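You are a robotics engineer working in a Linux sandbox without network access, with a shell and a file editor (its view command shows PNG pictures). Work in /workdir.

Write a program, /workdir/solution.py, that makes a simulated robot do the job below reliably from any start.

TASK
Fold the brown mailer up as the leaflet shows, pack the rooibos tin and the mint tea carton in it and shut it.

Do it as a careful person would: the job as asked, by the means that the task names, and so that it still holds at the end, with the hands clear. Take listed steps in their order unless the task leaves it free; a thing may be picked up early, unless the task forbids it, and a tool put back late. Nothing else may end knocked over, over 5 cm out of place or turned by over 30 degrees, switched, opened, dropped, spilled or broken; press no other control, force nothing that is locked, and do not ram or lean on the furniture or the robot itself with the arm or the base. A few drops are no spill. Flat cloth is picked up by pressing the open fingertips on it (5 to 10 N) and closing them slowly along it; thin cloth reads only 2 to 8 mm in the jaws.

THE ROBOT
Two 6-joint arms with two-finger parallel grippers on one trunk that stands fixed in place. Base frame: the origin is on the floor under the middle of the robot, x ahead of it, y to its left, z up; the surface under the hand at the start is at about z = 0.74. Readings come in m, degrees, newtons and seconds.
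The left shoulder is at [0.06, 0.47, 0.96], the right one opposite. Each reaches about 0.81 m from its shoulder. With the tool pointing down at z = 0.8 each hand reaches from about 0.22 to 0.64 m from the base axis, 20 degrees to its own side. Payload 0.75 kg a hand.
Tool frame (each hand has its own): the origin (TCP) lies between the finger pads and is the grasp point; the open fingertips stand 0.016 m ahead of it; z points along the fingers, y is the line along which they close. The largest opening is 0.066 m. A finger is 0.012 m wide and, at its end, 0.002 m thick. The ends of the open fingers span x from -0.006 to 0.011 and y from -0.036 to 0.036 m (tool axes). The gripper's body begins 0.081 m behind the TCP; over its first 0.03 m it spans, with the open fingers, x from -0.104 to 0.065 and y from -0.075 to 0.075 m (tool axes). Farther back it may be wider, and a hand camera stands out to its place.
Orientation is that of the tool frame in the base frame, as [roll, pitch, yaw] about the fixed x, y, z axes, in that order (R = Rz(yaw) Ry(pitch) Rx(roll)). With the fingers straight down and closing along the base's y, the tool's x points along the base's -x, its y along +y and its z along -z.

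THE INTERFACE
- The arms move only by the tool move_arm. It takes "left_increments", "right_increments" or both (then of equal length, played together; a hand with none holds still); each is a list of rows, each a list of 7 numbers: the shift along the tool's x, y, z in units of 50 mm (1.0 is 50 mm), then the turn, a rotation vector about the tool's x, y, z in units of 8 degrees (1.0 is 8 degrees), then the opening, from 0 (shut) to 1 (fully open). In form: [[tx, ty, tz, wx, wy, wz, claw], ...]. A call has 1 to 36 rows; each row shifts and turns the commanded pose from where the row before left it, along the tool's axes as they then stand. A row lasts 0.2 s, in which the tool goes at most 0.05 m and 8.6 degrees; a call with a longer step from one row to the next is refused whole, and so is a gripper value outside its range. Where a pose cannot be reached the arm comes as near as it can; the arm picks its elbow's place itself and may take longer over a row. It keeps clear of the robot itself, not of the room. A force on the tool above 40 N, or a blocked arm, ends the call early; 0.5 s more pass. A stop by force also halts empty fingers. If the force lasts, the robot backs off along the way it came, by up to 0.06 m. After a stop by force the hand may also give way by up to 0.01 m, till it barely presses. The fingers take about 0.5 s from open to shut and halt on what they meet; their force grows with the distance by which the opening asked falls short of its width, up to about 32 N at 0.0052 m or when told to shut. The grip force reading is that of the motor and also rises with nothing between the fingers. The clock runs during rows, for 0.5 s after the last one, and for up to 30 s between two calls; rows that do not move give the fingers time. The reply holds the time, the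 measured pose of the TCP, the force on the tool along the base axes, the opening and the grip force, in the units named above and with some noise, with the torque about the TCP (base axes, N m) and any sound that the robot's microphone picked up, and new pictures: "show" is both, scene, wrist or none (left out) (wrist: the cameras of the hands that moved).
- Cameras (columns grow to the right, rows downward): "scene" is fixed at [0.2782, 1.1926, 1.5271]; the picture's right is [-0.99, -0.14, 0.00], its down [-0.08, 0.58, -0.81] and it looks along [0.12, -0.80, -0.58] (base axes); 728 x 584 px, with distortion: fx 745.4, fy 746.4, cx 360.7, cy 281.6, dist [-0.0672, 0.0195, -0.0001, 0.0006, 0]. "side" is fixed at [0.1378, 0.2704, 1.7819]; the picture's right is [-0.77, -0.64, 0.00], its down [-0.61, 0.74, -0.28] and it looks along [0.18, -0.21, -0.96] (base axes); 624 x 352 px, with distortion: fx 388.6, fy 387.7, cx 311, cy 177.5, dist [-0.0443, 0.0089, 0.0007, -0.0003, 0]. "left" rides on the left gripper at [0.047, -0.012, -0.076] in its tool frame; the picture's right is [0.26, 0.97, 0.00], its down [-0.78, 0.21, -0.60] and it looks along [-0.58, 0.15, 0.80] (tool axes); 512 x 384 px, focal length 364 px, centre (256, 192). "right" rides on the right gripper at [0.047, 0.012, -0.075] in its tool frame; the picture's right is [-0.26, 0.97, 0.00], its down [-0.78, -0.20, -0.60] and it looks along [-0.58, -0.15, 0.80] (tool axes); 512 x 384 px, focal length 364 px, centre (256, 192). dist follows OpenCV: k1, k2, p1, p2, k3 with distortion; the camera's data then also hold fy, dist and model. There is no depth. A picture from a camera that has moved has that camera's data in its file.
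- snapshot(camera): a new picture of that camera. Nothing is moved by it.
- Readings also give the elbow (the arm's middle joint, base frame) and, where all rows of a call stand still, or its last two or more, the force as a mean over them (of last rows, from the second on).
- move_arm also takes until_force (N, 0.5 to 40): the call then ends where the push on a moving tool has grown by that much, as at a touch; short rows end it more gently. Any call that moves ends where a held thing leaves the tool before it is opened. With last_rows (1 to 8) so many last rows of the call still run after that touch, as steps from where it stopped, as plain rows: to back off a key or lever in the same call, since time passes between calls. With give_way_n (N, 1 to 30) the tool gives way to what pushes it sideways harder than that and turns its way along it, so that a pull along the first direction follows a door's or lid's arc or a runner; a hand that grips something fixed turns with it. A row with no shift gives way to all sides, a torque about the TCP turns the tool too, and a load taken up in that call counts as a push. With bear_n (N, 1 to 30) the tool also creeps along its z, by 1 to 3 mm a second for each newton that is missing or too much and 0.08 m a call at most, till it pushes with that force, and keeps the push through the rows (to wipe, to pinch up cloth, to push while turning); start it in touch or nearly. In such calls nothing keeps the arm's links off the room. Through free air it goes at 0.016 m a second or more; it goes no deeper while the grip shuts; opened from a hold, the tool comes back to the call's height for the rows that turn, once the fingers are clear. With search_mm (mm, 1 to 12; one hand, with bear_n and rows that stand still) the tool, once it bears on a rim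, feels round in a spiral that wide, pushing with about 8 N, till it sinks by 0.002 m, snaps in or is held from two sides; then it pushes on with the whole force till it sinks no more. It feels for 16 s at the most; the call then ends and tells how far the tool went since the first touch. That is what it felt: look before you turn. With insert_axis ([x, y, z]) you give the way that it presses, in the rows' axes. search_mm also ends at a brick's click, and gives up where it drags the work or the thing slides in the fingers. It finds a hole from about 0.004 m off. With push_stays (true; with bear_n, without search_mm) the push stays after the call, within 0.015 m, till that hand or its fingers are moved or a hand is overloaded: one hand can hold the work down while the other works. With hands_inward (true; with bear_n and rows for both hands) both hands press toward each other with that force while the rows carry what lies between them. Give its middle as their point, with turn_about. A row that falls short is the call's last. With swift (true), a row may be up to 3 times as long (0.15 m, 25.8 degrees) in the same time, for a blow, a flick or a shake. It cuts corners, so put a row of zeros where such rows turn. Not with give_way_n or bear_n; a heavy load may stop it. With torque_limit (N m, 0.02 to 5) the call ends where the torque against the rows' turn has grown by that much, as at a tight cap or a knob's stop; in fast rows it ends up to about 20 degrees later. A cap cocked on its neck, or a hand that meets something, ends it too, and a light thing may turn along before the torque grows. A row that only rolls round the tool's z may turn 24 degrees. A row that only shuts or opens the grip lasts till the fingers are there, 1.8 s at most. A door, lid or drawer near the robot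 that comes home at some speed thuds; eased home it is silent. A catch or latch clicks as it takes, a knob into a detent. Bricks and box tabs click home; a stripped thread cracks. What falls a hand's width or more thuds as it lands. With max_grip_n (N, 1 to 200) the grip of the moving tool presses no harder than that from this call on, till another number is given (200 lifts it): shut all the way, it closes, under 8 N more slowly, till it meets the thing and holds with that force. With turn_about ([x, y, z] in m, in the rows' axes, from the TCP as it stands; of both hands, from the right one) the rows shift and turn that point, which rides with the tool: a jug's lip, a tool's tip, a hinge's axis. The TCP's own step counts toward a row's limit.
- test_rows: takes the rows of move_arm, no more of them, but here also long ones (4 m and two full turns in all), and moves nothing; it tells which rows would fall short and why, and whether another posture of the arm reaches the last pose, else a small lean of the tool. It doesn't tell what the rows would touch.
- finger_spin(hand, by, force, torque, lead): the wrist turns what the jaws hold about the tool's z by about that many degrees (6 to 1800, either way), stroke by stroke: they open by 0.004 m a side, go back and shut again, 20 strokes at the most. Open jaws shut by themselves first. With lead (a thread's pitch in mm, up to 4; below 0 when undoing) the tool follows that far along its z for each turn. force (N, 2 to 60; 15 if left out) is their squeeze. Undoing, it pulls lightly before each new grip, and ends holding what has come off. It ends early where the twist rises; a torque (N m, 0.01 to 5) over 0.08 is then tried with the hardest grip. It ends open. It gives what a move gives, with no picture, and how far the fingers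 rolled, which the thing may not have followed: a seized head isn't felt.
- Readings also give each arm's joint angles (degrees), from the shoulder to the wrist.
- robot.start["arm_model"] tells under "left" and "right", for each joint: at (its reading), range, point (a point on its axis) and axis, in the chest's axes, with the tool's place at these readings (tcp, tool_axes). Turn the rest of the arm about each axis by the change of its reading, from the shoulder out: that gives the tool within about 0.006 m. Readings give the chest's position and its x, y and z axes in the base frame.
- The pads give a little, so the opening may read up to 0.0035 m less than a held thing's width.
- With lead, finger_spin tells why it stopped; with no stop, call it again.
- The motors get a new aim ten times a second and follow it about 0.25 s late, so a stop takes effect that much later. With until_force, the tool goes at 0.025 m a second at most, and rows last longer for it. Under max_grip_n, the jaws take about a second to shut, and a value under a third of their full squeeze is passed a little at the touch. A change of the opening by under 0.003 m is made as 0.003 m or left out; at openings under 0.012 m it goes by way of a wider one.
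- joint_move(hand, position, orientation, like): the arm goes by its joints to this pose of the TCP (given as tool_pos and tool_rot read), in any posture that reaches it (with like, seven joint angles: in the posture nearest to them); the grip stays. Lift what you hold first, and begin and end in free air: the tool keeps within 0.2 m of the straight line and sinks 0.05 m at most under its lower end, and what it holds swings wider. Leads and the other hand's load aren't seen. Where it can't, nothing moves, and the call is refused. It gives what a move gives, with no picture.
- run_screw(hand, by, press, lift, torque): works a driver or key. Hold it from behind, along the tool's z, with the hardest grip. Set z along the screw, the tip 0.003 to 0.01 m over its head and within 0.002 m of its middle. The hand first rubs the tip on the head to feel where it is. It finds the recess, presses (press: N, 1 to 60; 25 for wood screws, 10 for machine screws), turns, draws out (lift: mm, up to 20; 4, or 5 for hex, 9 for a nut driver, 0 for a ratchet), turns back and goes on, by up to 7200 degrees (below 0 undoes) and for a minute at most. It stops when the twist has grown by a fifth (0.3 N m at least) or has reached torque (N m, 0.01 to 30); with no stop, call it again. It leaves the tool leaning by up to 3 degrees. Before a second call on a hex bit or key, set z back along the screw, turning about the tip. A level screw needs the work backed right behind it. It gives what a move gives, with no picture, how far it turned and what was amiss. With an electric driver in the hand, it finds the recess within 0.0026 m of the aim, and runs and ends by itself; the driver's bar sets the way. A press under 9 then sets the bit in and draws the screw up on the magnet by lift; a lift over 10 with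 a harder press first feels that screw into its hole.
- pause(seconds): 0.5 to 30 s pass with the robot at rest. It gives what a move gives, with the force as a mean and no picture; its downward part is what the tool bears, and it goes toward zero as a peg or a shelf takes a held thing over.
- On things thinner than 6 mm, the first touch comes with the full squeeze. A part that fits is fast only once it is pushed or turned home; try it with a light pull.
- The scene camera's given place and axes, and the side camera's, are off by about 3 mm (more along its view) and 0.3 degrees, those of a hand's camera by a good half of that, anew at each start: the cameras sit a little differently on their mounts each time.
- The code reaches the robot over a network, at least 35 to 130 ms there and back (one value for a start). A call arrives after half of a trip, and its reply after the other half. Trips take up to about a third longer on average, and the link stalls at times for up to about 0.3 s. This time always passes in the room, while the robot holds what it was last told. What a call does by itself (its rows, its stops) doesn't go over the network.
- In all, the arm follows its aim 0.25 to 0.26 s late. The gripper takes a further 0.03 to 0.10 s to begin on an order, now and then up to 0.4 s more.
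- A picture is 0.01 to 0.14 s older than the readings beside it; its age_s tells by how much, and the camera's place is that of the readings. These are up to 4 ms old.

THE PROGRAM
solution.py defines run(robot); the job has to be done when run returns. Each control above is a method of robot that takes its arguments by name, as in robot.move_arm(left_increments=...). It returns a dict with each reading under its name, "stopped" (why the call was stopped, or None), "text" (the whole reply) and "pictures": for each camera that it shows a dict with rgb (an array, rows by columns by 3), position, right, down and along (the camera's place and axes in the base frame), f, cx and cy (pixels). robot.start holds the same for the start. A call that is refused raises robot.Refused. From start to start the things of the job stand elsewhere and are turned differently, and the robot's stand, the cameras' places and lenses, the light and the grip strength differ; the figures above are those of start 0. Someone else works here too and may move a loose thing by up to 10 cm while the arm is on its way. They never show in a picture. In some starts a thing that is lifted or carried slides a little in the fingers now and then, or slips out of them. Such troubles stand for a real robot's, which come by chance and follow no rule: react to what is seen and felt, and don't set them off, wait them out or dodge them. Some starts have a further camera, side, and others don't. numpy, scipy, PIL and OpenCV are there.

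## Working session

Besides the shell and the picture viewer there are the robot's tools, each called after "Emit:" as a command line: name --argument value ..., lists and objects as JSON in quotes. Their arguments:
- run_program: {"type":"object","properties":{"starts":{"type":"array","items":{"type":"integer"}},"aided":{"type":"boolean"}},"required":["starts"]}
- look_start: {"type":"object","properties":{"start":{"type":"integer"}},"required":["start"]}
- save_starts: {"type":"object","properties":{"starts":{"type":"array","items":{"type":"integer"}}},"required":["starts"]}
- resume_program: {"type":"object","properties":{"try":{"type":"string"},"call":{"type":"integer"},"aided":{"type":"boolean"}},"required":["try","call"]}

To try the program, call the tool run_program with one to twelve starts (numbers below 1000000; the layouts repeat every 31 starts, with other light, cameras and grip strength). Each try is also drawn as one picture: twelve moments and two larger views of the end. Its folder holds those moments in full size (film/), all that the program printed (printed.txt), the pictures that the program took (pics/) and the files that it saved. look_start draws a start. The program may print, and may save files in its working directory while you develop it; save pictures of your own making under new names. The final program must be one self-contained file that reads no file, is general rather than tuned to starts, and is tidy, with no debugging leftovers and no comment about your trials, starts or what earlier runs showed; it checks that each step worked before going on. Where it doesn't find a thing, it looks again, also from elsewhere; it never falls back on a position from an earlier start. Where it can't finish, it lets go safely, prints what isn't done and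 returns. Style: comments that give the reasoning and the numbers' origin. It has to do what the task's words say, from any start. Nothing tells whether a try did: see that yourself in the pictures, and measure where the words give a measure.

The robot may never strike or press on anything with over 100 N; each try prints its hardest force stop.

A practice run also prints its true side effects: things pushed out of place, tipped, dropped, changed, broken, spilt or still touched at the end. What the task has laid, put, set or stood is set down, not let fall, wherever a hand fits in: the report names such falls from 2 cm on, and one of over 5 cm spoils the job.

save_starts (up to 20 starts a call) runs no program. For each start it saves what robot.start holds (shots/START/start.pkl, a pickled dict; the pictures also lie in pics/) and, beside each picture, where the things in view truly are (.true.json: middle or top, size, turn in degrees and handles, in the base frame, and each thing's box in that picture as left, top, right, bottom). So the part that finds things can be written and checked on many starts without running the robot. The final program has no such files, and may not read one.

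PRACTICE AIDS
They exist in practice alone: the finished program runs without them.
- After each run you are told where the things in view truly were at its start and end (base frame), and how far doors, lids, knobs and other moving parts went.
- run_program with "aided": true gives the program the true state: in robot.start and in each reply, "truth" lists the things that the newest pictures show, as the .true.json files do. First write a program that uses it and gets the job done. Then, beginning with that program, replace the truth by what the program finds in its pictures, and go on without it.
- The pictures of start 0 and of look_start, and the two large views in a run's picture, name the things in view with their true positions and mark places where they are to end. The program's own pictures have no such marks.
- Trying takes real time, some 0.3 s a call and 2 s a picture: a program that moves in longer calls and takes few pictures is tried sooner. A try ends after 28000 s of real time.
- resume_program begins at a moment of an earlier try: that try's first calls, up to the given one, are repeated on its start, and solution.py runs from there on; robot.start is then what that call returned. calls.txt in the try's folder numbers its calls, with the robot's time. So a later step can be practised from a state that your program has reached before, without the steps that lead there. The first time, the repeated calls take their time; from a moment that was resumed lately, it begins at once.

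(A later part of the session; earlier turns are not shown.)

Emit:
run_program --starts '[0,1,3,4,6,8,9,10]' --aided true

```text
start 0: the program ran to its end; ended at 884 s after 344 calls; force stops 0; side effects: none; picture: runs/085_start0/film.png
truly, at the start (base frame, m): brown mailer middle [0.282, 0.124, 0.741], turned -98.0 degrees; rooibos tin middle [0.331, 0.43, 0.749], turned 171.0 degrees; brown mailer inside top [0.286, 0.123, 0.743], turned -98.0 degrees; mint tea carton middle [0.333, -0.242, 0.749], turned -3.0 degrees; brown mailer right back ear middle [0.351, -0.007, 0.741], turned to 0.0 degrees (shut 90.0, open 0.0); brown mailer right wall top middle [0.259, -0.04, 0.741], turned to 0.0 degrees (shut 90.0, open 0.0); brown mailer right outer wall middle [0.264, -0.005, 0.741], turned to -0.0 degrees (shut 90.0, open 0.0); brown mailer right inner wall middle [0.255, -0.074, 0.741], turned to 0.0 degrees (shut 90.0, open 0.0); brown mailer right lid wing middle [0.44, -0.01, 0.741], turned to 0.0 degrees (shut 90.0, open 0.0); brown mailer left inner wall middle [0.31, 0.321, 0.741], turned to 0.0 degrees (shut 90.0, open 0.0); brown mailer left back ear middle [0.385, 0.23, 0.741], turned to 0.0 degrees (shut 90.0, open 0.0); brown mailer left lid wing middle [0.471, 0.208, 0.741], turned to 0.0 degrees (shut 90.0, open 0.0); brown mailer left wall top middle [0.305, 0.287, 0.741], turned to 0.0 degrees (shut 90.0, open 0.0); brown mailer back wall middle [0.37, 0.111, 0.741], turned to -0.0 degrees (shut 90.0, open 0.0); brown mailer left outer wall middle [0.3, 0.252, 0.741], turned to -0.0 degrees (shut 90.0, open 0.0); brown mailer right front ear middle [0.18, 0.017, 0.741], turned to -0.0 degrees (shut 90.0, open 0.0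)
truly, at the end (base frame, m): brown mailer middle [0.375, 0.114, 0.741], turned -95.0 degrees; rooibos tin middle [0.331, 0.43, 0.749], turned 171.0 degrees; brown mailer inside top [0.379, 0.114, 0.743], turned -95.0 degrees; mint tea carton middle [0.261, -0.291, 0.749], turned 0.0 degrees; brown mailer left inner wall middle [0.388, 0.252, 0.817], turned to 58.1 degrees (shut 90.0, open 0.0); brown mailer left wall top middle [0.389, 0.262, 0.785], turned to 13.9 degrees (shut 90.0, open 0.0); brown mailer left lid wing middle [0.441, 0.219, 0.86], turned to 1.0 degrees (shut 90.0, open 0.0); brown mailer left outer wall middle [0.386, 0.236, 0.762], turned to 40.4 degrees (shut 90.0, open 0.0); brown mailer left front ear middle [0.353, 0.211, 0.771], turned to 90.0 degrees (shut 90.0, open 0.0); brown mailer left back ear middle [0.415, 0.206, 0.771], turned to 90.0 degrees (shut 90.0, open 0.0); brown mailer lid middle [0.431, 0.109, 0.859], turned to -0.5 degrees (shut 90.0, open 0.0); brown mailer front wall middle [0.32, 0.119, 0.773], turned to 90.9 degrees (shut 90.0, open 0.0); brown mailer right lid wing middle [0.421, -0.001, 0.86], turned to -0.1 degrees (shut 90.0, open 0.0); brown mailer tuck flap middle [0.431, 0.109, 0.942], turned to 0.1 degrees (shut 90.0, open 0.0); brown mailer back wall middle [0.431, 0.109, 0.773], turned to 90.4 degrees (shut 90.0, open 0.0); brown mailer right wall top middle [0.367, 0.019, 0.805], turned to 82.0 degrees (shut 90.0, open 0.0)
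truly, parts that move: brown mailer right back ear turns from 90 (shut) to 0 (open) degrees: 0 at the start, -13.4 to 172 on the way, 89.5 at the end; brown mailer right wall top turns from 90 (shut) to 0 (open) degrees: 0 at the start, -1.4 to 98.1 on the way, 82 at the end; brown mailer right outer wall turns from 90 (shut) to 0 (open) degrees: -0 at the start, -0.1 to 90.8 on the way, 89.6 at the end; brown mailer right inner wall turns from 90 (shut) to 0 (open) degrees: 0 at the start, 0 to 109.2 on the way, 97.2 at the end; brown mailer right lid wing turns from 90 (shut) to 0 (open) degrees: 0 at the start, -0.1 to 0.3 on the way, -0.1 at the end; brown mailer left inner wall turns from 90 (shut) to 0 (open) degrees: 0 at the start, -0.9 to 131.5 on the way, 58.1 at the end; brown mailer left back ear turns from 90 (shut) to 0 (open) degrees: 0 at the start, -27.5 to 172 on the way, 90 at the end; brown mailer left lid wing turns from 90 (shut) to 0 (open) degrees: 0 at the start, -23.2 to 27.5 on the way, 1 at the end

start 1: the program ran to its end; ended at 844 s after 374 calls; force stops 1, the hardest at 40 N; side effects: none; picture: runs/085_start1/film.png
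truly, at the start (base frame, m): brown mailer middle [0.319, -0.058, 0.741], turned -105.0 degrees; rooibos tin middle [0.275, 0.24, 0.749], turned 85.0 degrees; brown mailer inside top [0.323, -0.059, 0.743], turned -105.0 degrees; mint tea carton middle [0.474, -0.326, 0.749], turned 26.0 degrees; brown mailer right back ear middle [0.372, -0.196, 0.741], turned to 0.0 degrees (shut 90.0, open 0.0); brown mailer right wall top middle [0.277, -0.218, 0.741], turned to 0.0 degrees (shut 90.0, open 0.0); brown mailer right inner wall middle [0.269, -0.251, 0.741], turned to 0.0 degrees (shut 90.0, open 0.0); brown mailer right outer wall middle [0.286, -0.184, 0.741], turned to -0.0 degrees (shut 90.0, open 0.0); brown mailer left wall top middle [0.36, 0.101, 0.741], turned to 0.0 degrees (shut 90.0, open 0.0); brown mailer left inner wall middle [0.369, 0.134, 0.741], turned to 0.0 degrees (shut 90.0, open 0.0); brown mailer left outer wall middle [0.352, 0.068, 0.741], turned to -0.0 degrees (shut 90.0, open 0.0); brown mailer right lid wing middle [0.46, -0.209, 0.741], turned to 0.0 degrees (shut 90.0, open 0.0); brown mailer left front ear middle [0.265, 0.08, 0.741], turned to -0.0 degrees (shut 90.0, open 0.0); brown mailer left back ear middle [0.433, 0.036, 0.741], turned to 0.0 degrees (shut 90.0, open 0.0); brown mailer right front ear middle [0.205, -0.153, 0.741], turned to -0.0 degrees (shut 90.0, open 0.0); brown mailer back wall middle [0.404, -0.081, 0.741], turned to -0.0 degrees (shut 90.0, open 0.0)
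truly, at the end (base frame, m): brown mailer middle [0.377, 0.006, 0.741], turned -91.0 degrees; rooibos tin middle [0.375, 0.042, 0.752], turned 179.0 degrees; brown mailer inside top [0.381, 0.006, 0.743], turned -91.0 degrees; mint tea carton middle [0.372, -0.03, 0.752], turned 179.0 degrees; brown mailer right lid wing middle [0.433, -0.106, 0.86], turned to 0.1 degrees (shut 90.0, open 0.0); brown mailer left lid wing middle [0.436, 0.115, 0.86], turned to 2.8 degrees (shut 90.0, open 0.0); brown mailer right wall top middle [0.376, -0.09, 0.805], turned to 88.8 degrees (shut 90.0, open 0.0); brown mailer left wall top middle [0.379, 0.101, 0.805], turned to 90.4 degrees (shut 90.0, open 0.0); brown mailer right outer wall middle [0.376, -0.093, 0.773], turned to 89.6 degrees (shut 90.0, open 0.0); brown mailer left outer wall middle [0.379, 0.104, 0.773], turned to 89.6 degrees (shut 90.0, open 0.0); brown mailer right inner wall middle [0.376, -0.086, 0.774], turned to 90.6 degrees (shut 90.0, open 0.0); brown mailer right back ear middle [0.407, -0.09, 0.772], turned to 89.5 degrees (shut 90.0, open 0.0); brown mailer right front ear middle [0.344, -0.089, 0.772], turned to 89.5 degrees (shut 90.0, open 0.0); brown mailer left front ear middle [0.347, 0.101, 0.772], turned to 89.9 degrees (shut 90.0, open 0.0); brown mailer left inner wall middle [0.379, 0.097, 0.773], turned to 89.0 degrees (shut 90.0, open 0.0); brown mailer left back ear middle [0.411, 0.1, 0.772], turned to 89.9 degrees (shut 90.0, open 0.0)
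truly, parts that move: brown mailer right back ear turns from 90 (shut) to 0 (open) degrees: 0 at the start, -13.2 to 172 on the way, 89.5 at the end; brown mailer right wall top turns from 90 (shut) to 0 (open) degrees: 0 at the start, -0.2 to 98.1 on the way, 88.8 at the end; brown mailer right inner wall turns from 90 (shut) to 0 (open) degrees: 0 at the start, -0.1 to 109.7 on the way, 90.6 at the end; brown mailer right outer wall turns from 90 (shut) to 0 (open) degrees: -0 at the start, -0.1 to 91.7 on the way, 89.6 at the end; brown mailer left wall top turns from 90 (shut) to 0 (open) degrees: 0 at the start, -0.2 to 98.4 on the way, 90.4 at the end; brown mailer left inner wall turns from 90 (shut) to 0 (open) degrees: 0 at the start, -0.1 to 111.2 on the way, 89 at the end; brown mailer left outer wall turns from 90 (shut) to 0 (open) degrees: -0 at the start, -0.1 to 90.6 on the way, 89.6 at the end; brown mailer right lid wing turns from 90 (shut) to 0 (open) degrees: 0 at the start, 0 to 0.6 on the way, 0.1 at the end

start 3: the program ran to its end; ended at 201 s after 94 calls; force stops 0; side effects: none; picture: runs/085_start3/film.png
truly, at the start (base frame, m): brown mailer middle [0.276, -0.098, 0.741], turned -118.0 degrees; rooibos tin middle [0.405, 0.172, 0.749], turned -31.0 degrees; brown mailer inside top [0.28, -0.1, 0.743], turned -118.0 degrees; mint tea carton middle [0.392, -0.418, 0.749], turned 130.0 degrees; brown mailer left front ear middle [0.257, 0.049, 0.741], turned to -0.0 degrees (shut 90.0, open 0.0); brown mailer left outer wall middle [0.338, 0.016, 0.741], turned to -0.0 degrees (shut 90.0, open 0.0); brown mailer left wall top middle [0.355, 0.047, 0.741], turned to 0.0 degrees (shut 90.0, open 0.0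); brown mailer left inner wall middle [0.371, 0.077, 0.741], turned to 0.0 degrees (shut 90.0, open 0.0); brown mailer front wall middle [0.199, -0.056, 0.741], turned to 0.0 degrees (shut 90.0, open 0.0); brown mailer left back ear middle [0.409, -0.034, 0.741], turned to 0.0 degrees (shut 90.0, open 0.0); brown mailer right lid wing middle [0.377, -0.278, 0.741], turned to 0.0 degrees (shut 90.0, open 0.0); brown mailer back wall middle [0.354, -0.14, 0.741], turned to -0.0 degrees (shut 90.0, open 0.0); brown mailer right back ear middle [0.295, -0.245, 0.741], turned to 0.0 degrees (shut 90.0, open 0.0); brown mailer lid middle [0.43, -0.181, 0.741], turned to -0.0 degrees (shut 90.0, open 0.0); brown mailer tuck flap middle [0.502, -0.22, 0.741], turned to -0.0 degrees (shut 90.0, open 0.0); brown mailer left lid wing middle [0.482, -0.084, 0.741], turned to 0.0 degrees (shut 90.0, open 0.0)
truly, at the end (base frame, m): brown mailer middle [0.314, 0.01, 0.741], turned -87.0 degrees; rooibos tin middle [0.463, 0.318, 0.749], turned 0.0 degrees; brown mailer inside top [0.318, 0.011, 0.743], turned -87.0 degrees; mint tea carton middle [0.392, -0.418, 0.749], turned 130.0 degrees; brown mailer left inner wall middle [0.304, 0.209, 0.742], turned to -0.0 degrees (shut 90.0, open 0.0); brown mailer right inner wall middle [0.325, -0.188, 0.742], turned to 0.0 degrees (shut 90.0, open 0.0); brown mailer left wall top middle [0.306, 0.175, 0.742], turned to 0.3 degrees (shut 90.0, open 0.0); brown mailer right wall top middle [0.323, -0.154, 0.742], turned to 0.8 degrees (shut 90.0, open 0.0); brown mailer left outer wall middle [0.308, 0.14, 0.741], turned to 0.0 degrees (shut 90.0, open 0.0); brown mailer right outer wall middle [0.321, -0.119, 0.742], turned to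 0.0 degrees (shut 90.0, open 0.0); brown mailer left back ear middle [0.395, 0.135, 0.742], turned to 0.1 degrees (shut 90.0, open 0.0); brown mailer right front ear middle [0.234, -0.114, 0.742], turned to 0.1 degrees (shut 90.0, open 0.0); brown mailer left front ear middle [0.222, 0.126, 0.742], turned to 0.0 degrees (shut 90.0, open 0.0); brown mailer right back ear middle [0.407, -0.105, 0.742], turned to 0.1 degrees (shut 90.0, open 0.0); brown mailer left lid wing middle [0.483, 0.13, 0.742], turned to 0.1 degrees (shut 90.0, open 0.0); brown mailer right lid wing middle [0.495, -0.091, 0.742], turned to 0.1 degrees (shut 90.0, open 0.0)
truly, parts that move: brown mailer left front ear turns from 90 (shut) to 0 (open) degrees: -0 at the start, -0 to -0 on the way, 0 at the end; brown mailer left outer wall turns from 90 (shut) to 0 (open) degrees: -0 at the start, -0 to -0 on the way, 0 at the end; brown mailer left wall top turns from 90 (shut) to 0 (open) degrees: 0 at the start, 0 to 0.3 on the way, 0.3 at the end; brown mailer left inner wall turns from 90 (shut) to 0 (open) degrees: 0 at the start, 0 to 0 on the way, -0 at the end; brown mailer front wall turns from 90 (shut) to 0 (open) degrees: 0 at the start, 0 to 0 on the way, 0 at the end; brown mailer left back ear turns from 90 (shut) to 0 (open) degrees: 0 at the start, 0 to 0.1 on the way, 0.1 at the end; brown mailer right lid wing turns from 90 (shut) to 0 (open) degrees: 0 at the start, 0 to 0.1 on the way, 0.1 at the end; brown mailer back wall turns from 90 (shut) to 0 (open) degrees: -0 at the start, -0 to -0 on the way, 0 at the end

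start 4: the program ran to its end; ended at 793 s after 356 calls; force stops 0; side effects: none; picture: runs/085_start4/film.png
truly, at the start (base frame, m): brown mailer middle [0.312, -0.03, 0.741], turned -113.0 degrees; rooibos tin middle [0.482, 0.321, 0.749], turned -158.0 degrees; brown mailer inside top [0.316, -0.032, 0.743], turned -113.0 degrees; mint tea carton middle [0.253, -0.307, 0.749], turned -173.0 degrees; brown mailer right back ear middle [0.344, -0.174, 0.741], turned to 0.0 degrees (shut 90.0, open 0.0); brown mailer right lid wing middle [0.429, -0.2, 0.741], turned to 0.0 degrees (shut 90.0, open 0.0); brown mailer back wall middle [0.393, -0.065, 0.741], turned to -0.0 degrees (shut 90.0, open 0.0); brown mailer lid middle [0.473, -0.099, 0.741], turned to -0.0 degrees (shut 90.0, open 0.0); brown mailer right outer wall middle [0.261, -0.149, 0.741], turned to -0.0 degrees (shut 90.0, open 0.0); brown mailer right wall top middle [0.247, -0.181, 0.741], turned to 0.0 degrees (shut 90.0, open 0.0); brown mailer tuck flap middle [0.548, -0.132, 0.741], turned to -0.0 degrees (shut 90.0, open 0.0); brown mailer right inner wall middle [0.234, -0.213, 0.741], turned to 0.0 degrees (shut 90.0, open 0.0); brown mailer left lid wing middle [0.516, 0.002, 0.741], turned to 0.0 degrees (shut 90.0, open 0.0); brown mailer left back ear middle [0.439, 0.046, 0.741], turned to 0.0 degrees (shut 90.0, open 0.0); brown mailer right front ear middle [0.185, -0.106, 0.741], turned to -0.0 degrees (shut 90.0, open 0.0); brown mailer front wall middle [0.232, 0.005, 0.741], turned to 0.0 degrees (shut 90.0, open 0.0)
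truly, at the end (base frame, m): brown mailer middle [0.376, 0.001, 0.741], turned -92.0 degrees; rooibos tin middle [0.382, 0.034, 0.752], turned 179.0 degrees; mint tea carton middle [0.379, -0.035, 0.752], turned -2.0 degrees; brown mailer right lid wing middle [0.431, -0.111, 0.86], turned to -0.1 degrees (shut 90.0, open 0.0); brown mailer left lid wing middle [0.438, 0.109, 0.86], turned to 1.8 degrees (shut 90.0, open 0.0); brown mailer left wall top middle [0.379, 0.096, 0.805], turned to 80.7 degrees (shut 90.0, open 0.0); brown mailer right wall top middle [0.373, -0.095, 0.805], turned to 78.7 degrees (shut 90.0, open 0.0); brown mailer left outer wall middle [0.379, 0.099, 0.773], turned to 89.7 degrees (shut 90.0, open 0.0); brown mailer right outer wall middle [0.373, -0.098, 0.773], turned to 89.7 degrees (shut 90.0, open 0.0); brown mailer right back ear middle [0.405, -0.096, 0.772], turned to 89.5 degrees (shut 90.0, open 0.0); brown mailer left front ear middle [0.347, 0.096, 0.772], turned to 90.0 degrees (shut 90.0, open 0.0); brown mailer left inner wall middle [0.379, 0.092, 0.775], turned to 98.6 degrees (shut 90.0, open 0.0); brown mailer right inner wall middle [0.373, -0.091, 0.775], turned to 100.5 degrees (shut 90.0, open 0.0); brown mailer left back ear middle [0.411, 0.094, 0.772], turned to 89.9 degrees (shut 90.0, open 0.0); brown mailer right front ear middle [0.341, -0.094, 0.772], turned to 89.5 degrees (shut 90.0, open 0.0); brown mailer lid middle [0.435, -0.001, 0.859], turned to -0.4 degrees (shut 90.0, open 0.0)
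truly, parts that move: brown mailer right back ear turns from 90 (shut) to 0 (open) degrees: 0 at the start, -13.3 to 172 on the way, 89.5 at the end; brown mailer right lid wing turns from 90 (shut) to 0 (open) degrees: 0 at the start, -0.1 to 0.2 on the way, -0.1 at the end; brown mailer back wall turns from 90 (shut) to 0 (open) degrees: -0 at the start, -0 to 147.3 on the way, 89.2 at the end; brown mailer lid turns from 90 (shut) to 0 (open) degrees: -0 at the start, -4.3 to 5.9 on the way, -0.4 at the end; brown mailer right outer wall turns from 90 (shut) to 0 (open) degrees: -0 at the start, -0 to 90.9 on the way, 89.7 at the end; brown mailer right wall top turns from 90 (shut) to 0 (open) degrees: 0 at the start, -1.5 to 79.9 on the way, 78.7 at the end; brown mailer tuck flap turns from 90 (shut) to 0 (open) degrees: -0 at the start, -0 to 0.1 on the way, 0.1 at the end; brown mailer right inner wall turns from 90 (shut) to 0 (open) degrees: 0 at the start, 0 to 108.7 on the way, 100.5 at the end

start 6: the program ran to its end; ended at 909 s after 361 calls; force stops 0; side effects: none; picture: runs/085_start6/film.png
truly, at the start (base frame, m): brown mailer middle [0.307, -0.007, 0.741], turned -73.0 degrees; rooibos tin middle [0.368, 0.352, 0.749], turned 49.0 degrees; brown mailer inside top [0.31, -0.006, 0.743], turned -73.0 degrees; mint tea carton middle [0.287, -0.315, 0.749], turned 172.0 degrees; brown mailer left lid wing middle [0.441, 0.15, 0.741], turned to 0.0 degrees (shut 90.0, open 0.0); brown mailer left back ear middle [0.354, 0.133, 0.741], turned to 0.0 degrees (shut 90.0, open 0.0); brown mailer left outer wall middle [0.268, 0.117, 0.741], turned to -0.0 degrees (shut 90.0, open 0.0); brown mailer lid middle [0.473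, 0.044, 0.741], turned to -0.0 degrees (shut 90.0, open 0.0); brown mailer back wall middle [0.391, 0.019, 0.741], turned to -0.0 degrees (shut 90.0, open 0.0); brown mailer left wall top middle [0.258, 0.15, 0.741], turned to 0.0 degrees (shut 90.0, open 0.0); brown mailer left inner wall middle [0.248, 0.183, 0.741], turned to 0.0 degrees (shut 90.0, open 0.0); brown mailer right outer wall middle [0.345, -0.131, 0.741], turned to -0.0 degrees (shut 90.0, open 0.0); brown mailer right wall top middle [0.355, -0.165, 0.741], turned to 0.0 degrees (shut 90.0, open 0.0); brown mailer right inner wall middle [0.365, -0.197, 0.741], turned to 0.0 degrees (shut 90.0, open 0.0); brown mailer tuck flap middle [0.552, 0.069, 0.741], turned to -0.0 degrees (shut 90.0, open 0.0); brown mailer right front ear middle [0.259, -0.147, 0.741], turned to -0.0 degrees (shut 90.0, open 0.0)
truly, at the end (base frame, m): brown mailer middle [0.351, 0.004, 0.741], turned -103.0 degrees; rooibos tin middle [0.362, 0.398, 0.749], turned -180.0 degrees; brown mailer inside top [0.355, 0.003, 0.743], turned -103.0 degrees; mint tea carton middle [0.27, -0.313, 0.749], turned -180.0 degrees; brown mailer right lid wing middle [0.398, -0.12, 0.859], turned to -0.5 degrees (shut 90.0, open 0.0); brown mailer right wall top middle [0.32, -0.13, 0.795], turned to 30.5 degrees (shut 90.0, open 0.0); brown mailer left inner wall middle [0.395, 0.198, 0.744], turned to 1.2 degrees (shut 90.0, open 0.0); brown mailer left wall top middle [0.387, 0.165, 0.742], turned to 1.1 degrees (shut 90.0, open 0.0); brown mailer right inner wall middle [0.326, -0.103, 0.811], turned to 72.5 degrees (shut 90.0, open 0.0); brown mailer right outer wall middle [0.325, -0.111, 0.766], turned to 51.9 degrees (shut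 90.0, open 0.0); brown mailer right back ear middle [0.365, -0.098, 0.775], turned to 87.6 degrees (shut 90.0, open 0.0); brown mailer left outer wall middle [0.38, 0.131, 0.742], turned to 0.4 degrees (shut 90.0, open 0.0); brown mailer left front ear middle [0.336, 0.101, 0.775], turned to 98.2 degrees (shut 90.0, open 0.0); brown mailer left lid wing middle [0.446, 0.095, 0.859], turned to 1.5 degrees (shut 90.0, open 0.0); brown mailer right front ear middle [0.295, -0.082, 0.775], turned to 88.2 degrees (shut 90.0, open 0.0); brown mailer left back ear middle [0.406, 0.085, 0.775], turned to 98.0 degrees (shut 90.0, open 0.0)
truly, parts that move: brown mailer left lid wing turns from 90 (shut) to 0 (open) degrees: 0 at the start, -15.5 to 27.5 on the way, 1.5 at the end; brown mailer left back ear turns from 90 (shut) to 0 (open) degrees: 0 at the start, -27.8 to 172 on the way, 98 at the end; brown mailer left outer wall turns from 90 (shut) to 0 (open) degrees: -0 at the start, -0 to 0.7 on the way, 0.4 at the end; brown mailer lid turns from 90 (shut) to 0 (open) degrees: -0 at the start, -5.4 to 4.6 on the way, 0 at the end; brown mailer back wall turns from 90 (shut) to 0 (open) degrees: -0 at the start, -0.1 to 147.7 on the way, 82.1 at the end; brown mailer left wall top turns from 90 (shut) to 0 (open) degrees: 0 at the start, -0.1 to 1.1 on the way, 1.1 at the end; brown mailer left inner wall turns from 90 (shut) to 0 (open) degrees: 0 at the start, 0 to 1.2 on the way, 1.2 at the end; brown mailer right outer wall turns from 90 (shut) to 0 (open) degrees: -0 at the start, -0.1 to 91 on the way, 51.9 at the end

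start 8: the program ran to its end; ended at 1151 s after 430 calls; force stops 0; side effects: none; picture: runs/085_start8/film.png
truly, at the start (base frame, m): brown mailer middle [0.336, -0.042, 0.741], turned -116.0 degrees; rooibos tin middle [0.239, 0.307, 0.749], turned 78.0 degrees; brown mailer inside top [0.339, -0.044, 0.743], turned -116.0 degrees; mint tea carton middle [0.342, -0.293, 0.749], turned 42.0 degrees; brown mailer left front ear middle [0.311, 0.104, 0.741], turned to -0.0 degrees (shut 90.0, open 0.0); brown mailer left outer wall middle [0.393, 0.074, 0.741], turned to -0.0 degrees (shut 90.0, open 0.0); brown mailer left wall top middle [0.409, 0.106, 0.741], turned to 0.0 degrees (shut 90.0, open 0.0); brown mailer left inner wall middle [0.424, 0.136, 0.741], turned to 0.0 degrees (shut 90.0, open 0.0); brown mailer right outer wall middle [0.278, -0.159, 0.741], turned to -0.0 degrees (shut 90.0, open 0.0); brown mailer front wall middle [0.257, -0.003, 0.741], turned to 0.0 degrees (shut 90.0, open 0.0); brown mailer right back ear middle [0.36, -0.188, 0.741], turned to 0.0 degrees (shut 90.0, open 0.0); brown mailer right wall top middle [0.263, -0.19, 0.741], turned to 0.0 degrees (shut 90.0, open 0.0); brown mailer left back ear middle [0.467, 0.027, 0.741], turned to 0.0 degrees (shut 90.0, open 0.0); brown mailer right inner wall middle [0.248, -0.221, 0.741], turned to 0.0 degrees (shut 90.0, open 0.0); brown mailer back wall middle [0.415, -0.081, 0.741], turned to -0.0 degrees (shut 90.0, open 0.0); brown mailer right front ear middle [0.205, -0.112, 0.741], turned to -0.0 degrees (shut 90.0, open 0.0)
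truly, at the end (base frame, m): brown mailer middle [0.333, -0.021, 0.741], turned -91.0 degrees; rooibos tin middle [0.341, 0.038, 0.752], turned 179.0 degrees; brown mailer right wall top middle [0.331, -0.116, 0.805], turned to 80.9 degrees (shut 90.0, open 0.0); brown mailer right outer wall middle [0.331, -0.12, 0.773], turned to 89.6 degrees (shut 90.0, open 0.0); brown mailer left wall top middle [0.335, 0.074, 0.805], turned to 81.8 degrees (shut 90.0, open 0.0); brown mailer right lid wing middle [0.329, -0.106, 0.788], turned to 95.8 degrees (shut 90.0, open 0.0); brown mailer left outer wall middle [0.335, 0.077, 0.773], turned to 89.6 degrees (shut 90.0, open 0.0); brown mailer left inner wall middle [0.335, 0.07, 0.774], turned to 97.5 degrees (shut 90.0, open 0.0); brown mailer left lid wing middle [0.333, 0.056, 0.79], turned to 114.7 degrees (shut 90.0, open 0.0); brown mailer lid middle [0.334, -0.021, 0.811], turned to 82.2 degrees (shut 90.0, open 0.0); brown mailer back wall middle [0.389, -0.022, 0.773], turned to 91.2 degrees (shut 90.0, open 0.0); brown mailer tuck flap middle [0.28, -0.02, 0.789], turned to 96.7 degrees (shut 90.0, open 0.0); brown mailer front wall middle [0.277, -0.02, 0.773], turned to 89.8 degrees (shut 90.0, open 0.0); thick post middle [0.305, -0.548, 0.808], turned -90.0 degrees; thin post middle [0.249, -0.548, 0.8], turned -90.0 degrees; thick post middle [0.305, -0.6, 0.808], turned -90.0 degrees
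truly, parts that move: brown mailer left front ear turns from 90 (shut) to 0 (open) degrees: -0 at the start, -35.1 to 172 on the way, 89.5 at the end; brown mailer left outer wall turns from 90 (shut) to 0 (open) degrees: -0 at the start, -0.6 to 90.6 on the way, 89.6 at the end; brown mailer left wall top turns from 90 (shut) to 0 (open) degrees: 0 at the start, -0.1 to 98.5 on the way, 81.8 at the end; brown mailer left inner wall turns from 90 (shut) to 0 (open) degrees: 0 at the start, -0.1 to 112.2 on the way, 97.5 at the end; brown mailer right outer wall turns from 90 (shut) to 0 (open) degrees: -0 at the start, -0 to 91.1 on the way, 89.6 at the end; brown mailer front wall turns from 90 (shut) to 0 (open) degrees: 0 at the start, 0 to 148.6 on the way, 89.8 at the end; brown mailer right back ear turns from 90 (shut) to 0 (open) degrees: 0 at the start, -13.4 to 172 on the way, 89.5 at the end; brown mailer right wall top turns from 90 (shut) to 0 (open) degrees: 0 at the start, -0.5 to 98.1 on the way, 80.9 at the end

start 9: the program ran to its end; ended at 992 s after 435 calls; force stops 0; side effects: none; picture: runs/085_start9/film.png
truly, at the start (base frame, m): brown mailer middle [0.299, -0.002, 0.741], turned -82.0 degrees; rooibos tin middle [0.412, 0.345, 0.749], turned 14.0 degrees; brown mailer inside top [0.303, -0.001, 0.743], turned -82.0 degrees; mint tea carton middle [0.445, -0.3, 0.749], turned 177.0 degrees; brown mailer right back ear middle [0.401, -0.109, 0.741], turned to 0.0 degrees (shut 90.0, open 0.0); brown mailer right wall top middle [0.321, -0.165, 0.741], turned to 0.0 degrees (shut 90.0, open 0.0); brown mailer right outer wall middle [0.316, -0.13, 0.741], turned to -0.0 degrees (shut 90.0, open 0.0);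 brown mailer right inner wall middle [0.326, -0.199, 0.741], turned to 0.0 degrees (shut 90.0, open 0.0); brown mailer left back ear middle [0.369, 0.129, 0.741], turned to 0.0 degrees (shut 90.0, open 0.0); brown mailer left lid wing middle [0.458, 0.131, 0.741], turned to 0.0 degrees (shut 90.0, open 0.0); brown mailer right lid wing middle [0.487, -0.088, 0.741], turned to 0.0 degrees (shut 90.0, open 0.0); brown mailer left wall top middle [0.277, 0.162, 0.741], turned to 0.0 degrees (shut 90.0, open 0.0); brown mailer left outer wall middle [0.282, 0.127, 0.741], turned to -0.0 degrees (shut 90.0, open 0.0); brown mailer left inner wall middle [0.272, 0.196, 0.741], turned to 0.0 degrees (shut 90.0, open 0.0); brown mailer right front ear middle [0.229, -0.132, 0.741], turned to -0.0 degrees (shut 90.0, open 0.0); brown mailer back wall middle [0.386, 0.01, 0.741], turned to -0.0 degrees (shut 90.0, open 0.0)
truly, at the end (base frame, m): brown mailer middle [0.364, 0.045, 0.741], turned -68.0 degrees; rooibos tin middle [0.354, 0.077, 0.752], turned -159.0 degrees; brown mailer inside top [0.368, 0.046, 0.743], turned -68.0 degrees; mint tea carton middle [0.379, 0.015, 0.752], turned -157.0 degrees; brown mailer left lid wing middle [0.372, 0.167, 0.86], turned to 2.8 degrees (shut 90.0, open 0.0); brown mailer right front ear middle [0.371, -0.055, 0.772], turned to 89.5 degrees (shut 90.0, open 0.0); brown mailer right wall top middle [0.4, -0.043, 0.805], turned to 80.5 degrees (shut 90.0, open 0.0); brown mailer left wall top middle [0.328, 0.133, 0.805], turned to 80.0 degrees (shut 90.0, open 0.0); brown mailer left back ear middle [0.357, 0.145, 0.772], turned to 89.5 degrees (shut 90.0, open 0.0); brown mailer right outer wall middle [0.401, -0.046,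 0.773], turned to 89.6 degrees (shut 90.0, open 0.0); brown mailer left outer wall middle [0.327, 0.136, 0.773], turned to 89.6 degrees (shut 90.0, open 0.0); brown mailer right inner wall middle [0.399, -0.04, 0.775], turned to 98.7 degrees (shut 90.0, open 0.0); brown mailer left inner wall middle [0.329, 0.129, 0.775], turned to 99.2 degrees (shut 90.0, open 0.0); brown mailer right lid wing middle [0.457, -0.036, 0.86], turned to -1.3 degrees (shut 90.0, open 0.0); brown mailer lid middle [0.415, 0.066, 0.859], turned to 1.0 degrees (shut 90.0, open 0.0); brown mailer tuck flap middle [0.413, 0.065, 0.942], turned to 1.4 degrees (shut 90.0, open 0.0)
truly, parts that move: brown mailer right back ear turns from 90 (shut) to 0 (open) degrees: 0 at the start, -13.5 to 172 on the way, 89.5 at the end; brown mailer right wall top turns from 90 (shut) to 0 (open) degrees: 0 at the start, -1.6 to 98.6 on the way, 80.5 at the end; brown mailer right outer wall turns from 90 (shut) to 0 (open) degrees: -0 at the start, -0.1 to 90.8 on the way, 89.6 at the end; brown mailer right inner wall turns from 90 (shut) to 0 (open) degrees: 0 at the start, -0.1 to 110.4 on the way, 98.7 at the end; brown mailer left back ear turns from 90 (shut) to 0 (open) degrees: 0 at the start, -27.1 to 165 on the way, 89.5 at the end; brown mailer left lid wing turns from 90 (shut) to 0 (open) degrees: 0 at the start, -18.5 to 41.2 on the way, 2.8 at the end; brown mailer right lid wing turns from 90 (shut) to 0 (open) degrees: 0 at the start, -4.4 to 0.4 on the way, -1.3 at the end; brown mailer left wall top turns from 90 (shut) to 0 (open) degrees: 0 at the start, -0.2 to 98.4 on the way, 80 at the end

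start 10: the program ran to its end; ended at 670 s after 268 calls; force stops 0; side effects: none; picture: runs/085_start10/film.png
truly, at the start (base frame, m): brown mailer middle [0.374, -0.091, 0.741], turned -69.0 degrees; rooibos tin middle [0.345, 0.251, 0.749], turned -3.0 degrees; brown mailer inside top [0.378, -0.09, 0.743], turned -69.0 degrees; mint tea carton middle [0.341, -0.385, 0.749], turned 109.0 degrees; brown mailer left wall top middle [0.314, 0.062, 0.741], turned to 0.0 degrees (shut 90.0, open 0.0); brown mailer left inner wall middle [0.302, 0.094, 0.741], turned to 0.0 degrees (shut 90.0, open 0.0); brown mailer left outer wall middle [0.327, 0.03, 0.741], turned to -0.0 degrees (shut 90.0, open 0.0); brown mailer left back ear middle [0.411, 0.052, 0.741], turned to 0.0 degrees (shut 90.0, open 0.0); brown mailer left front ear middle [0.25, -0.011, 0.741], turned to -0.0 degrees (shut 90.0, open 0.0); brown mailer left lid wing middle [0.497, 0.075, 0.741], turned to 0.0 degrees (shut 90.0, open 0.0); brown mailer back wall middle [0.456, -0.059, 0.741], turned to -0.0 degrees (shut 90.0, open 0.0); brown mailer right front ear middle [0.337, -0.235, 0.741], turned to -0.0 degrees (shut 90.0, open 0.0); brown mailer right outer wall middle [0.421, -0.213, 0.741], turned to -0.0 degrees (shut 90.0, open 0.0); brown mailer front wall middle [0.292, -0.123, 0.741], turned to 0.0 degrees (shut 90.0, open 0.0); brown mailer right wall top middle [0.434, -0.245, 0.741], turned to 0.0 degrees (shut 90.0, open 0.0); brown mailer right inner wall middle [0.447, -0.277, 0.741], turned to 0.0 degrees (shut 90.0, open 0.0)
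truly, at the end (base frame, m): brown mailer middle [0.354, -0.094, 0.742], turned -96.0 degrees; rooibos tin middle [0.262, 0.285, 0.749], turned -1.0 degrees; brown mailer inside top [0.358, -0.095, 0.743], turned -96.0 degrees; mint tea carton middle [0.344, -0.402, 0.749], turned -180.0 degrees; brown mailer right inner wall middle [0.34, -0.227, 0.815], turned to 54.3 degrees (shut 90.0, open 0.0); brown mailer right wall top middle [0.339, -0.241, 0.786], turned to 25.6 degrees (shut 90.0, open 0.0); brown mailer right lid wing middle [0.42, -0.212, 0.858], turned to -0.7 degrees (shut 90.0, open 0.0); brown mailer right outer wall middle [0.341, -0.216, 0.762], turned to 40.5 degrees (shut 90.0, open 0.0); brown mailer right back ear middle [0.381, -0.192, 0.775], turned to 89.7 degrees (shut 90.0, open 0.0); brown mailer right front ear middle [0.312, -0.185, 0.773], turned to 89.8 degrees (shut 90.0, open 0.0); brown mailer left inner wall middle [0.374, 0.104, 0.743], turned to 1.0 degrees (shut 90.0, open 0.0); brown mailer left wall top middle [0.371, 0.07, 0.742], turned to 1.0 degrees (shut 90.0, open 0.0); brown mailer left outer wall middle [0.367, 0.035, 0.742], turned to -0.0 degrees (shut 90.0, open 0.0); brown mailer left lid wing middle [0.441, 0.008, 0.858], turned to 1.8 degrees (shut 90.0, open 0.0); brown mailer lid middle [0.431, -0.102, 0.858], turned to -0.8 degrees (shut 90.0, open 0.0); brown mailer left front ear middle [0.33, 0.0, 0.773], turned to 97.9 degrees (shut 90.0, open 0.0)
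truly, parts that move: brown mailer left wall top turns from 90 (shut) to 0 (open) degrees: 0 at the start, -0.2 to 2.1 on the way, 1 at the end; brown mailer left inner wall turns from 90 (shut) to 0 (open) degrees: 0 at the start, 0 to 1.8 on the way, 1 at the end; brown mailer left outer wall turns from 90 (shut) to 0 (open) degrees: -0 at the start, -0 to 0.6 on the way, -0 at the end; brown mailer left back ear turns from 90 (shut) to 0 (open) degrees: 0 at the start, -27 to 172 on the way, 98.3 at the end; brown mailer left front ear turns from 90 (shut) to 0 (open) degrees: -0 at the start, -31.6 to 172 on the way, 97.9 at the end; brown mailer left lid wing turns from 90 (shut) to 0 (open) degrees: 0 at the start, -17.6 to 27.4 on the way, 1.8 at the end; brown mailer back wall turns from 90 (shut) to 0 (open) degrees: -0 at the start, -0 to 147.4 on the way, 80.3 at the end; brown mailer right front ear turns from 90 (shut) to 0 (open) degrees: -0 at the start, -31.6 to 172 on the way, 89.8 at the end
```

```bash
cd /workdir; for R in runs/085*; do echo "## $R"; grep -E "^==|trouble|done|EXC|FAILED" $R/out.txt | sed -E 's/ from #/ #/; s/ t=[0-9]+//; s/the //g' | cut -c1-95 | awk '{k=$0; sub(/ #.*/,"",k); if (k ~ /^==/) {n[k]++; if (n[k]==1) {first[k]=$0; next} if (n[k]==2) print first[k]} print}' | uniq | head -14; done
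```

```text
## runs/085_start0
trouble: wing has not come up
== raise back wall #26
== raise back wall #67
trouble: side flap has not come up
== roll left wall in #231
== roll left wall in #251
trouble: inner wall has not gone down inside ears
== roll left wall in #281
trouble: inner wall has not gone down inside ears
== roll left wall in #305
  look FAILED le+ri+sc mis 0.73 1s box(367 2 4) err(-8 -112 9) Louter=90/40 Ltop=78/14 Linner=1
== roll left wall in #334
trouble: right hand cannot reach [0.337 0.118 0.838]
not done, with all that follows it: roll left wall in (it has not held after five tries)
## runs/085_start1
trouble: stopped in row 11 (right hand): force on tool passed its limit at 40 N (readings are f
  look FAILED le+ri+sc mis 0.98 1s box(310 -8 -6) err(-82 -6 -3) front=42 back=82
== lift front wall #84
== lift front wall #97
== pack mint tea carton #251
== pack mint tea carton #267
trouble: left hand cannot reach [0.42 0.45 0.94]
== pack mint tea carton #293
trouble: left hand cannot reach [0.42 0.45 0.94]
== pack mint tea carton #319
trouble: left hand cannot reach [0.42 0.45 0.94]
== pack mint tea carton #345
trouble: left hand cannot reach [0.42 0.45 0.94]
not done, with all that follows it: pack mint tea carton (it has not held after five tries)
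## runs/085_start10
== roll right wall in #183
== roll right wall in #222
  look FAILED le+ri+sc mis 0.70 1s box(368 2 -3) err(14 96 3) back=87/80 Rfear=99/90 Router=90/
== roll right wall in #241
trouble: left hand cannot reach [ 0.335 -0.091  0.782]
== roll right wall in #249
trouble: left hand cannot reach [ 0.334 -0.094  0.782]
== roll right wall in #257
trouble: left hand cannot reach [ 0.334 -0.094  0.782]
not done, with all that follows it: roll right wall in (it has not held after five tries)
## runs/085_start3
trouble: right hand cannot reach [ 0.489 -0.016  0.773]
== raise back wall #26
== raise back wall #59
trouble: right hand cannot reach [ 0.488 -0.016  0.764]
== raise back wall #67
trouble: right hand cannot reach [ 0.488 -0.016  0.764]
== raise back wall #75
trouble: right hand cannot reach [ 0.488 -0.016  0.764]
== raise back wall #83
trouble: right hand cannot reach [ 0.488 -0.016  0.764]
not done, with all that follows it: raise back wall (it has not held after five tries)
## runs/085_start4
== pack mint tea carton #233
== pack mint tea carton #249
trouble: left hand cannot reach [0.42 0.45 0.94]
== pack mint tea carton #275
trouble: left hand cannot reach [0.42 0.45 0.94]
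== pack mint tea carton #301
trouble: left hand cannot reach [0.42 0.45 0.94]
== pack mint tea carton #327
trouble: left hand cannot reach [0.42 0.45 0.94]
not done, with all that follows it: pack mint tea carton (it has not held after five tries)
## runs/085_start6
trouble: wing has not come up
== raise back wall #26
== raise back wall #82
trouble: inner wall has not gone down inside ears
== roll right wall in #201
== roll right wall in #233
== roll right wall in #252
== roll right wall in #280
== roll right wall in #315
not done, with all that follows it: roll right wall in (it has not held after five tries)
## runs/085_start8
trouble: inner wall has not gone down inside ears
== roll right wall in #168
== roll right wall in #204
trouble: inner wall has not gone down inside ears
== roll left wall in #218
== roll left wall in #244
== pack mint tea carton #295
== pack mint tea carton #311
== fold right wing in #361
== fold right wing in #373
== shut lid #400
== shut lid #415
done: mailer is folded, packed and shut
## runs/085_start9
trouble: inner wall has not gone down inside ears
== roll right wall in #183
== roll right wall in #220
trouble: inner wall has not gone down inside ears
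== roll left wall in #234
== roll left wall in #260
== pack mint tea carton #305
== pack mint tea carton #321
trouble: left hand cannot reach [0.42 0.45 0.94]
== pack mint tea carton #354
trouble: left hand cannot reach [0.42 0.45 0.94]
== pack mint tea carton #380
trouble: left hand cannot reach [0.42 0.45 0.94]
== pack mint tea carton #406
```

```bash
cd /workdir && for s in 4 1; do sed -n '/== pack the mint/,$p' runs/085_start$s/out.txt | cut -c1-150 | head -22; done
```

```text
== pack the mint tea carton from #233 t=623
#234 locate<take r -139 315 108 w66.1
#236 take<move r -110 310 19 w66.1
#237 take<move r -106 308 22 w44.6
#238 carry<move r -36 113 115 w44.6 | mint(345 -112 93 -2)
#239 carry<move r -9 36 80 e -1 4 -3 w44.6 | mint(375 -37 59 -2)
#240 carry<set_down r -5 35 24 w44.6 | mint(378 -35 3 -2)
#241 set_down<move r -2 31 26 w53.3
#242 set_down<move r -4 32 55 w53.3
#243 pack r -16 31 115 w53.3
#245 pack r -40 139 113 w53.3
#246 watch l -10 248 118 w66.1 r 6 250 119 w66.1
  look ok le+ri+sc mis 0.00 1s box(376 -1 -2) err(-0 -2 0)
== pack the mint tea carton from #249 t=655
#254 seek<locate l -87 299 198 w66.1 r -67 302 199 w66.1
#259 seek<locate l 35 302 198 w66.1 r 54 299 198 w66.1
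#264 seek<locate l -92 448 197 w66.1 r -62 451 197 w66.1
trouble: the left hand cannot reach [0.42 0.45 0.94]
#269 withdraw l -92 446 195 e -2 -2 -5 w66.1 r -62 451 198 w66.1
#270 withdraw l -8 248 118 w66.1
#271 withdraw r 8 250 118 w66.1
#272 watch l -7 248 121 w66.1 r 9 248 121 w66.1
== pack the mint tea carton from #251 t=668
#252 locate<take r 78 340 108 e -4 -0 -2 w66.0
#254 take<move r 99 325 17 e -9 -1 -3 w66.0
#255 take<move r 105 326 19 e -3 0 -2 w44.6
#256 carry<move r -30 74 112 w44.6 | mint(350 -69 95 179)
#257 carry<move r -12 38 76 e -5 6 -7 w44.6 | mint(367 -33 58 179)
#258 carry<set_down r -7 35 21 e -3 3 -3 w44.6 | mint(372 -31 3 179)
#259 set_down<move r -4 31 24 w53.1 | back=89
#260 set_down<move r -4 30 55 w53.1
#261 pack r -20 30 114 e -3 -2 1 w53.1
#263 pack r -44 139 114 e -3 -1 0 w53.1
#264 watch l -5 251 122 w66.0 r 1 250 119 e -3 0 -1 w66.0
  look ok le+ri+sc mis 0.00 1s box(372 6 -1) err(-5 -0 0) Ltop=78/90 Linner=101/89 Rtop=78/89 Rinner=101/91
== pack the mint tea carton from #267 t=700
#272 seek<locate l -81 294 201 e -5 1 1 w66.0 r -71 308 199 e -4 1 -1 w66.0
#277 seek<locate l 40 294 202 e -4 -1 2 w66.0 r 50 306 197 e -4 1 -3 w66.0
#282 seek<locate l -82 444 200 e -3 1 -0 w66.0 r -69 457 197 e -4 0 -3 w66.0
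trouble: the left hand cannot reach [0.42 0.45 0.94]
#287 withdraw l -82 443 199 e -3 0 -1 w66.0 r -69 457 194 e -5 -0 -6 w66.0
#288 withdraw l -8 250 121 e -4 -0 1 w66.0
#289 withdraw r -0 250 117 e -4 -0 -3 w66.0
#290 watch l -7 250 121 w66.0 r 1 250 116 e -3 -0 -4 w66.0
```

```bash
cd /workdir && for s in 6 8 9 10; do echo "## $s"; awk '/== roll the right/{n++} n==1' runs/085_start$s/out.txt | grep -E "roll_side|trouble|Router=.*Rtop=" | cut -c1-140 | head -11; done
```

```text
## 6
  look ok ri mis 0.00 0s box(376 3 1) err(-6 1 -0) Router=0/0 Rtop=2/4 Rinner=10/9
  look ok ri+sc mis 0.00 1s box(375 4 1) err(-7 1 0) Router=51 Rtop=41/50 Rinner=22/12
#223 roll_side<side_wall r 20 90 68 w51.2 | Rtop=84 Rinner=22 Rbear=110 Router=80
#224 roll_side<side_wall r 19 82 64 e 2 -9 20 w30.4 | Rtop=-0 Rinner=122 Router=91 Rfear=110
#225 roll_side<side_wall r 16 94 63 w10.4 | box(379 3 0) Rtop=34 Rbear=90 Rinner=132 Rfear=90 back=88
trouble: the inner wall has not gone down inside the ears
  look ok le+ri+sc mis 0.00 2s box(370 10 -3) err(-7 -2 -0) Rfear=97/90 Rbear=99/89 Router=52/52 Rtop=38/28 Rinner=62/72
## 8
  look ok ri mis 0.00 0s box(375 1 0) err(2 1 -1) Router=0/0 Rtop=-2/-0 Rinner=14/14
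  look ok ri+sc mis 0.00 1s box(375 2 1) err(2 1 -0) Router=52 Rtop=41/47 Rinner=23/16
#190 roll_side<side_wall r 20 88 69 w51.2 | Rtop=78 Rinner=28 Rbear=109 Router=81
#191 roll_side<side_wall r 20 89 49 e 2 -2 6 w18.1 | box(373 2 1) Rbear=90 Rtop=98 Rinner=62 Router=90 Rfear=90 back=86
#192 roll_side<side_wall r 18 92 50 e 1 -3 2 w15.9 | Rtop=88 Rinner=77
#193 roll_side<side_wall r 18 94 51 w12.6 | box(371 1 1) Rtop=76 Rinner=94
#194 roll_side<side_wall r 18 95 52 w11.3 | Rtop=71 Rinner=104
#195 roll_side<side_wall r 18 96 52 w11.3 | Rtop=68 Rinner=111
#196 roll_side<side_wall r 18 96 52 w12.8 | Rtop=62 Rinner=113
trouble: the inner wall has not gone down inside the ears
  look ok le+ri+sc mis 0.00 2s box(360 -7 -2) err(2 -1 -0) Rfear=95/89 Rbear=94/89 Router=53/52 Rtop=53/53 Rinner=62/63
## 9
  look ok ri mis 0.00 0s box(375 3 -0) err(2 1 -0) Router=1/0 Rtop=-0/-2 Rinner=13/16
  look ok ri+sc mis 0.00 1s box(374 3 -0) err(1 0 -0) Router=52 Rtop=46/50 Rinner=22/19
#205 roll_side<side_wall r 21 86 68 w51.3 | Rinner=29 Rtop=76 Router=81
#206 roll_side<side_wall r 19 85 48 e 2 -6 5 w33.2 | Rbear=92 Rtop=94 Rinner=44 Router=90 Rfear=93 ODD {'stopped in row 10 (right hand)': 't
#207 roll_side<side_wall l -9 46 19 e -1 3 1 w0.0 r 20 89 48 e 2 -2 5 w18.4 | Rtop=99 Rbear=90 Rinner=61 Rfear=90
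#208 roll_side<side_wall r 17 91 49 e -1 -4 2 w16.8 | Rtop=93 Rinner=69
#209 roll_side<side_wall r 17 94 50 w13.6 | Rtop=80 Rinner=89
#210 roll_side<side_wall r 17 95 50 w12.2 | Rtop=74 Rinner=98
#211 roll_side<side_wall r 17 95 50 w11.7 | Rtop=69 Rinner=109
#212 roll_side<side_wall r 17 96 51 w12.9 | Rtop=65
trouble: the inner wall has not gone down inside the ears
## 10
  look ok ri mis 0.00 0s box(377 3 1) err(2 1 -0) Router=1/0 Rtop=1/0 Rinner=12/15
  look ok ri+sc mis 0.00 1s box(377 1 1) err(3 -2 -0) Router=53 Rtop=49/51 Rinner=20/18
#205 roll_side<side_wall r 22 88 68 w51.2 | Rtop=79 Rinner=29 Rbear=113 Router=80 back=87
#206 roll_side<side_wall r 27 91 55 e 9 -1 12 w8.6 | Rbear=90 Rtop=56 Rinner=122 Router=90 Rfear=90 back=89
#207 roll_side<side_wall r 20 94 55 w8.3 | box(372 3 -1) Rtop=58
#208 roll_side<side_wall r 20 94 55 w8.3 | Rinner=120
#209 roll_side<side_wall l -8 163 131 w0.0 | box(371 3 -1) TILT2 Rtop=61
#210 roll_side<side_wall r 20 94 55 w8.3 | box(371 2 -1) Rinner=117
#211 roll_side<side_wall r 20 93 54 w9.0 | Rtop=66 Rinner=114
#212 roll_side<side_wall r 20 93 54 w9.8 | Rtop=68 Rinner=112
#213 roll_side<side_wall r 20 93 54 w10.9
```

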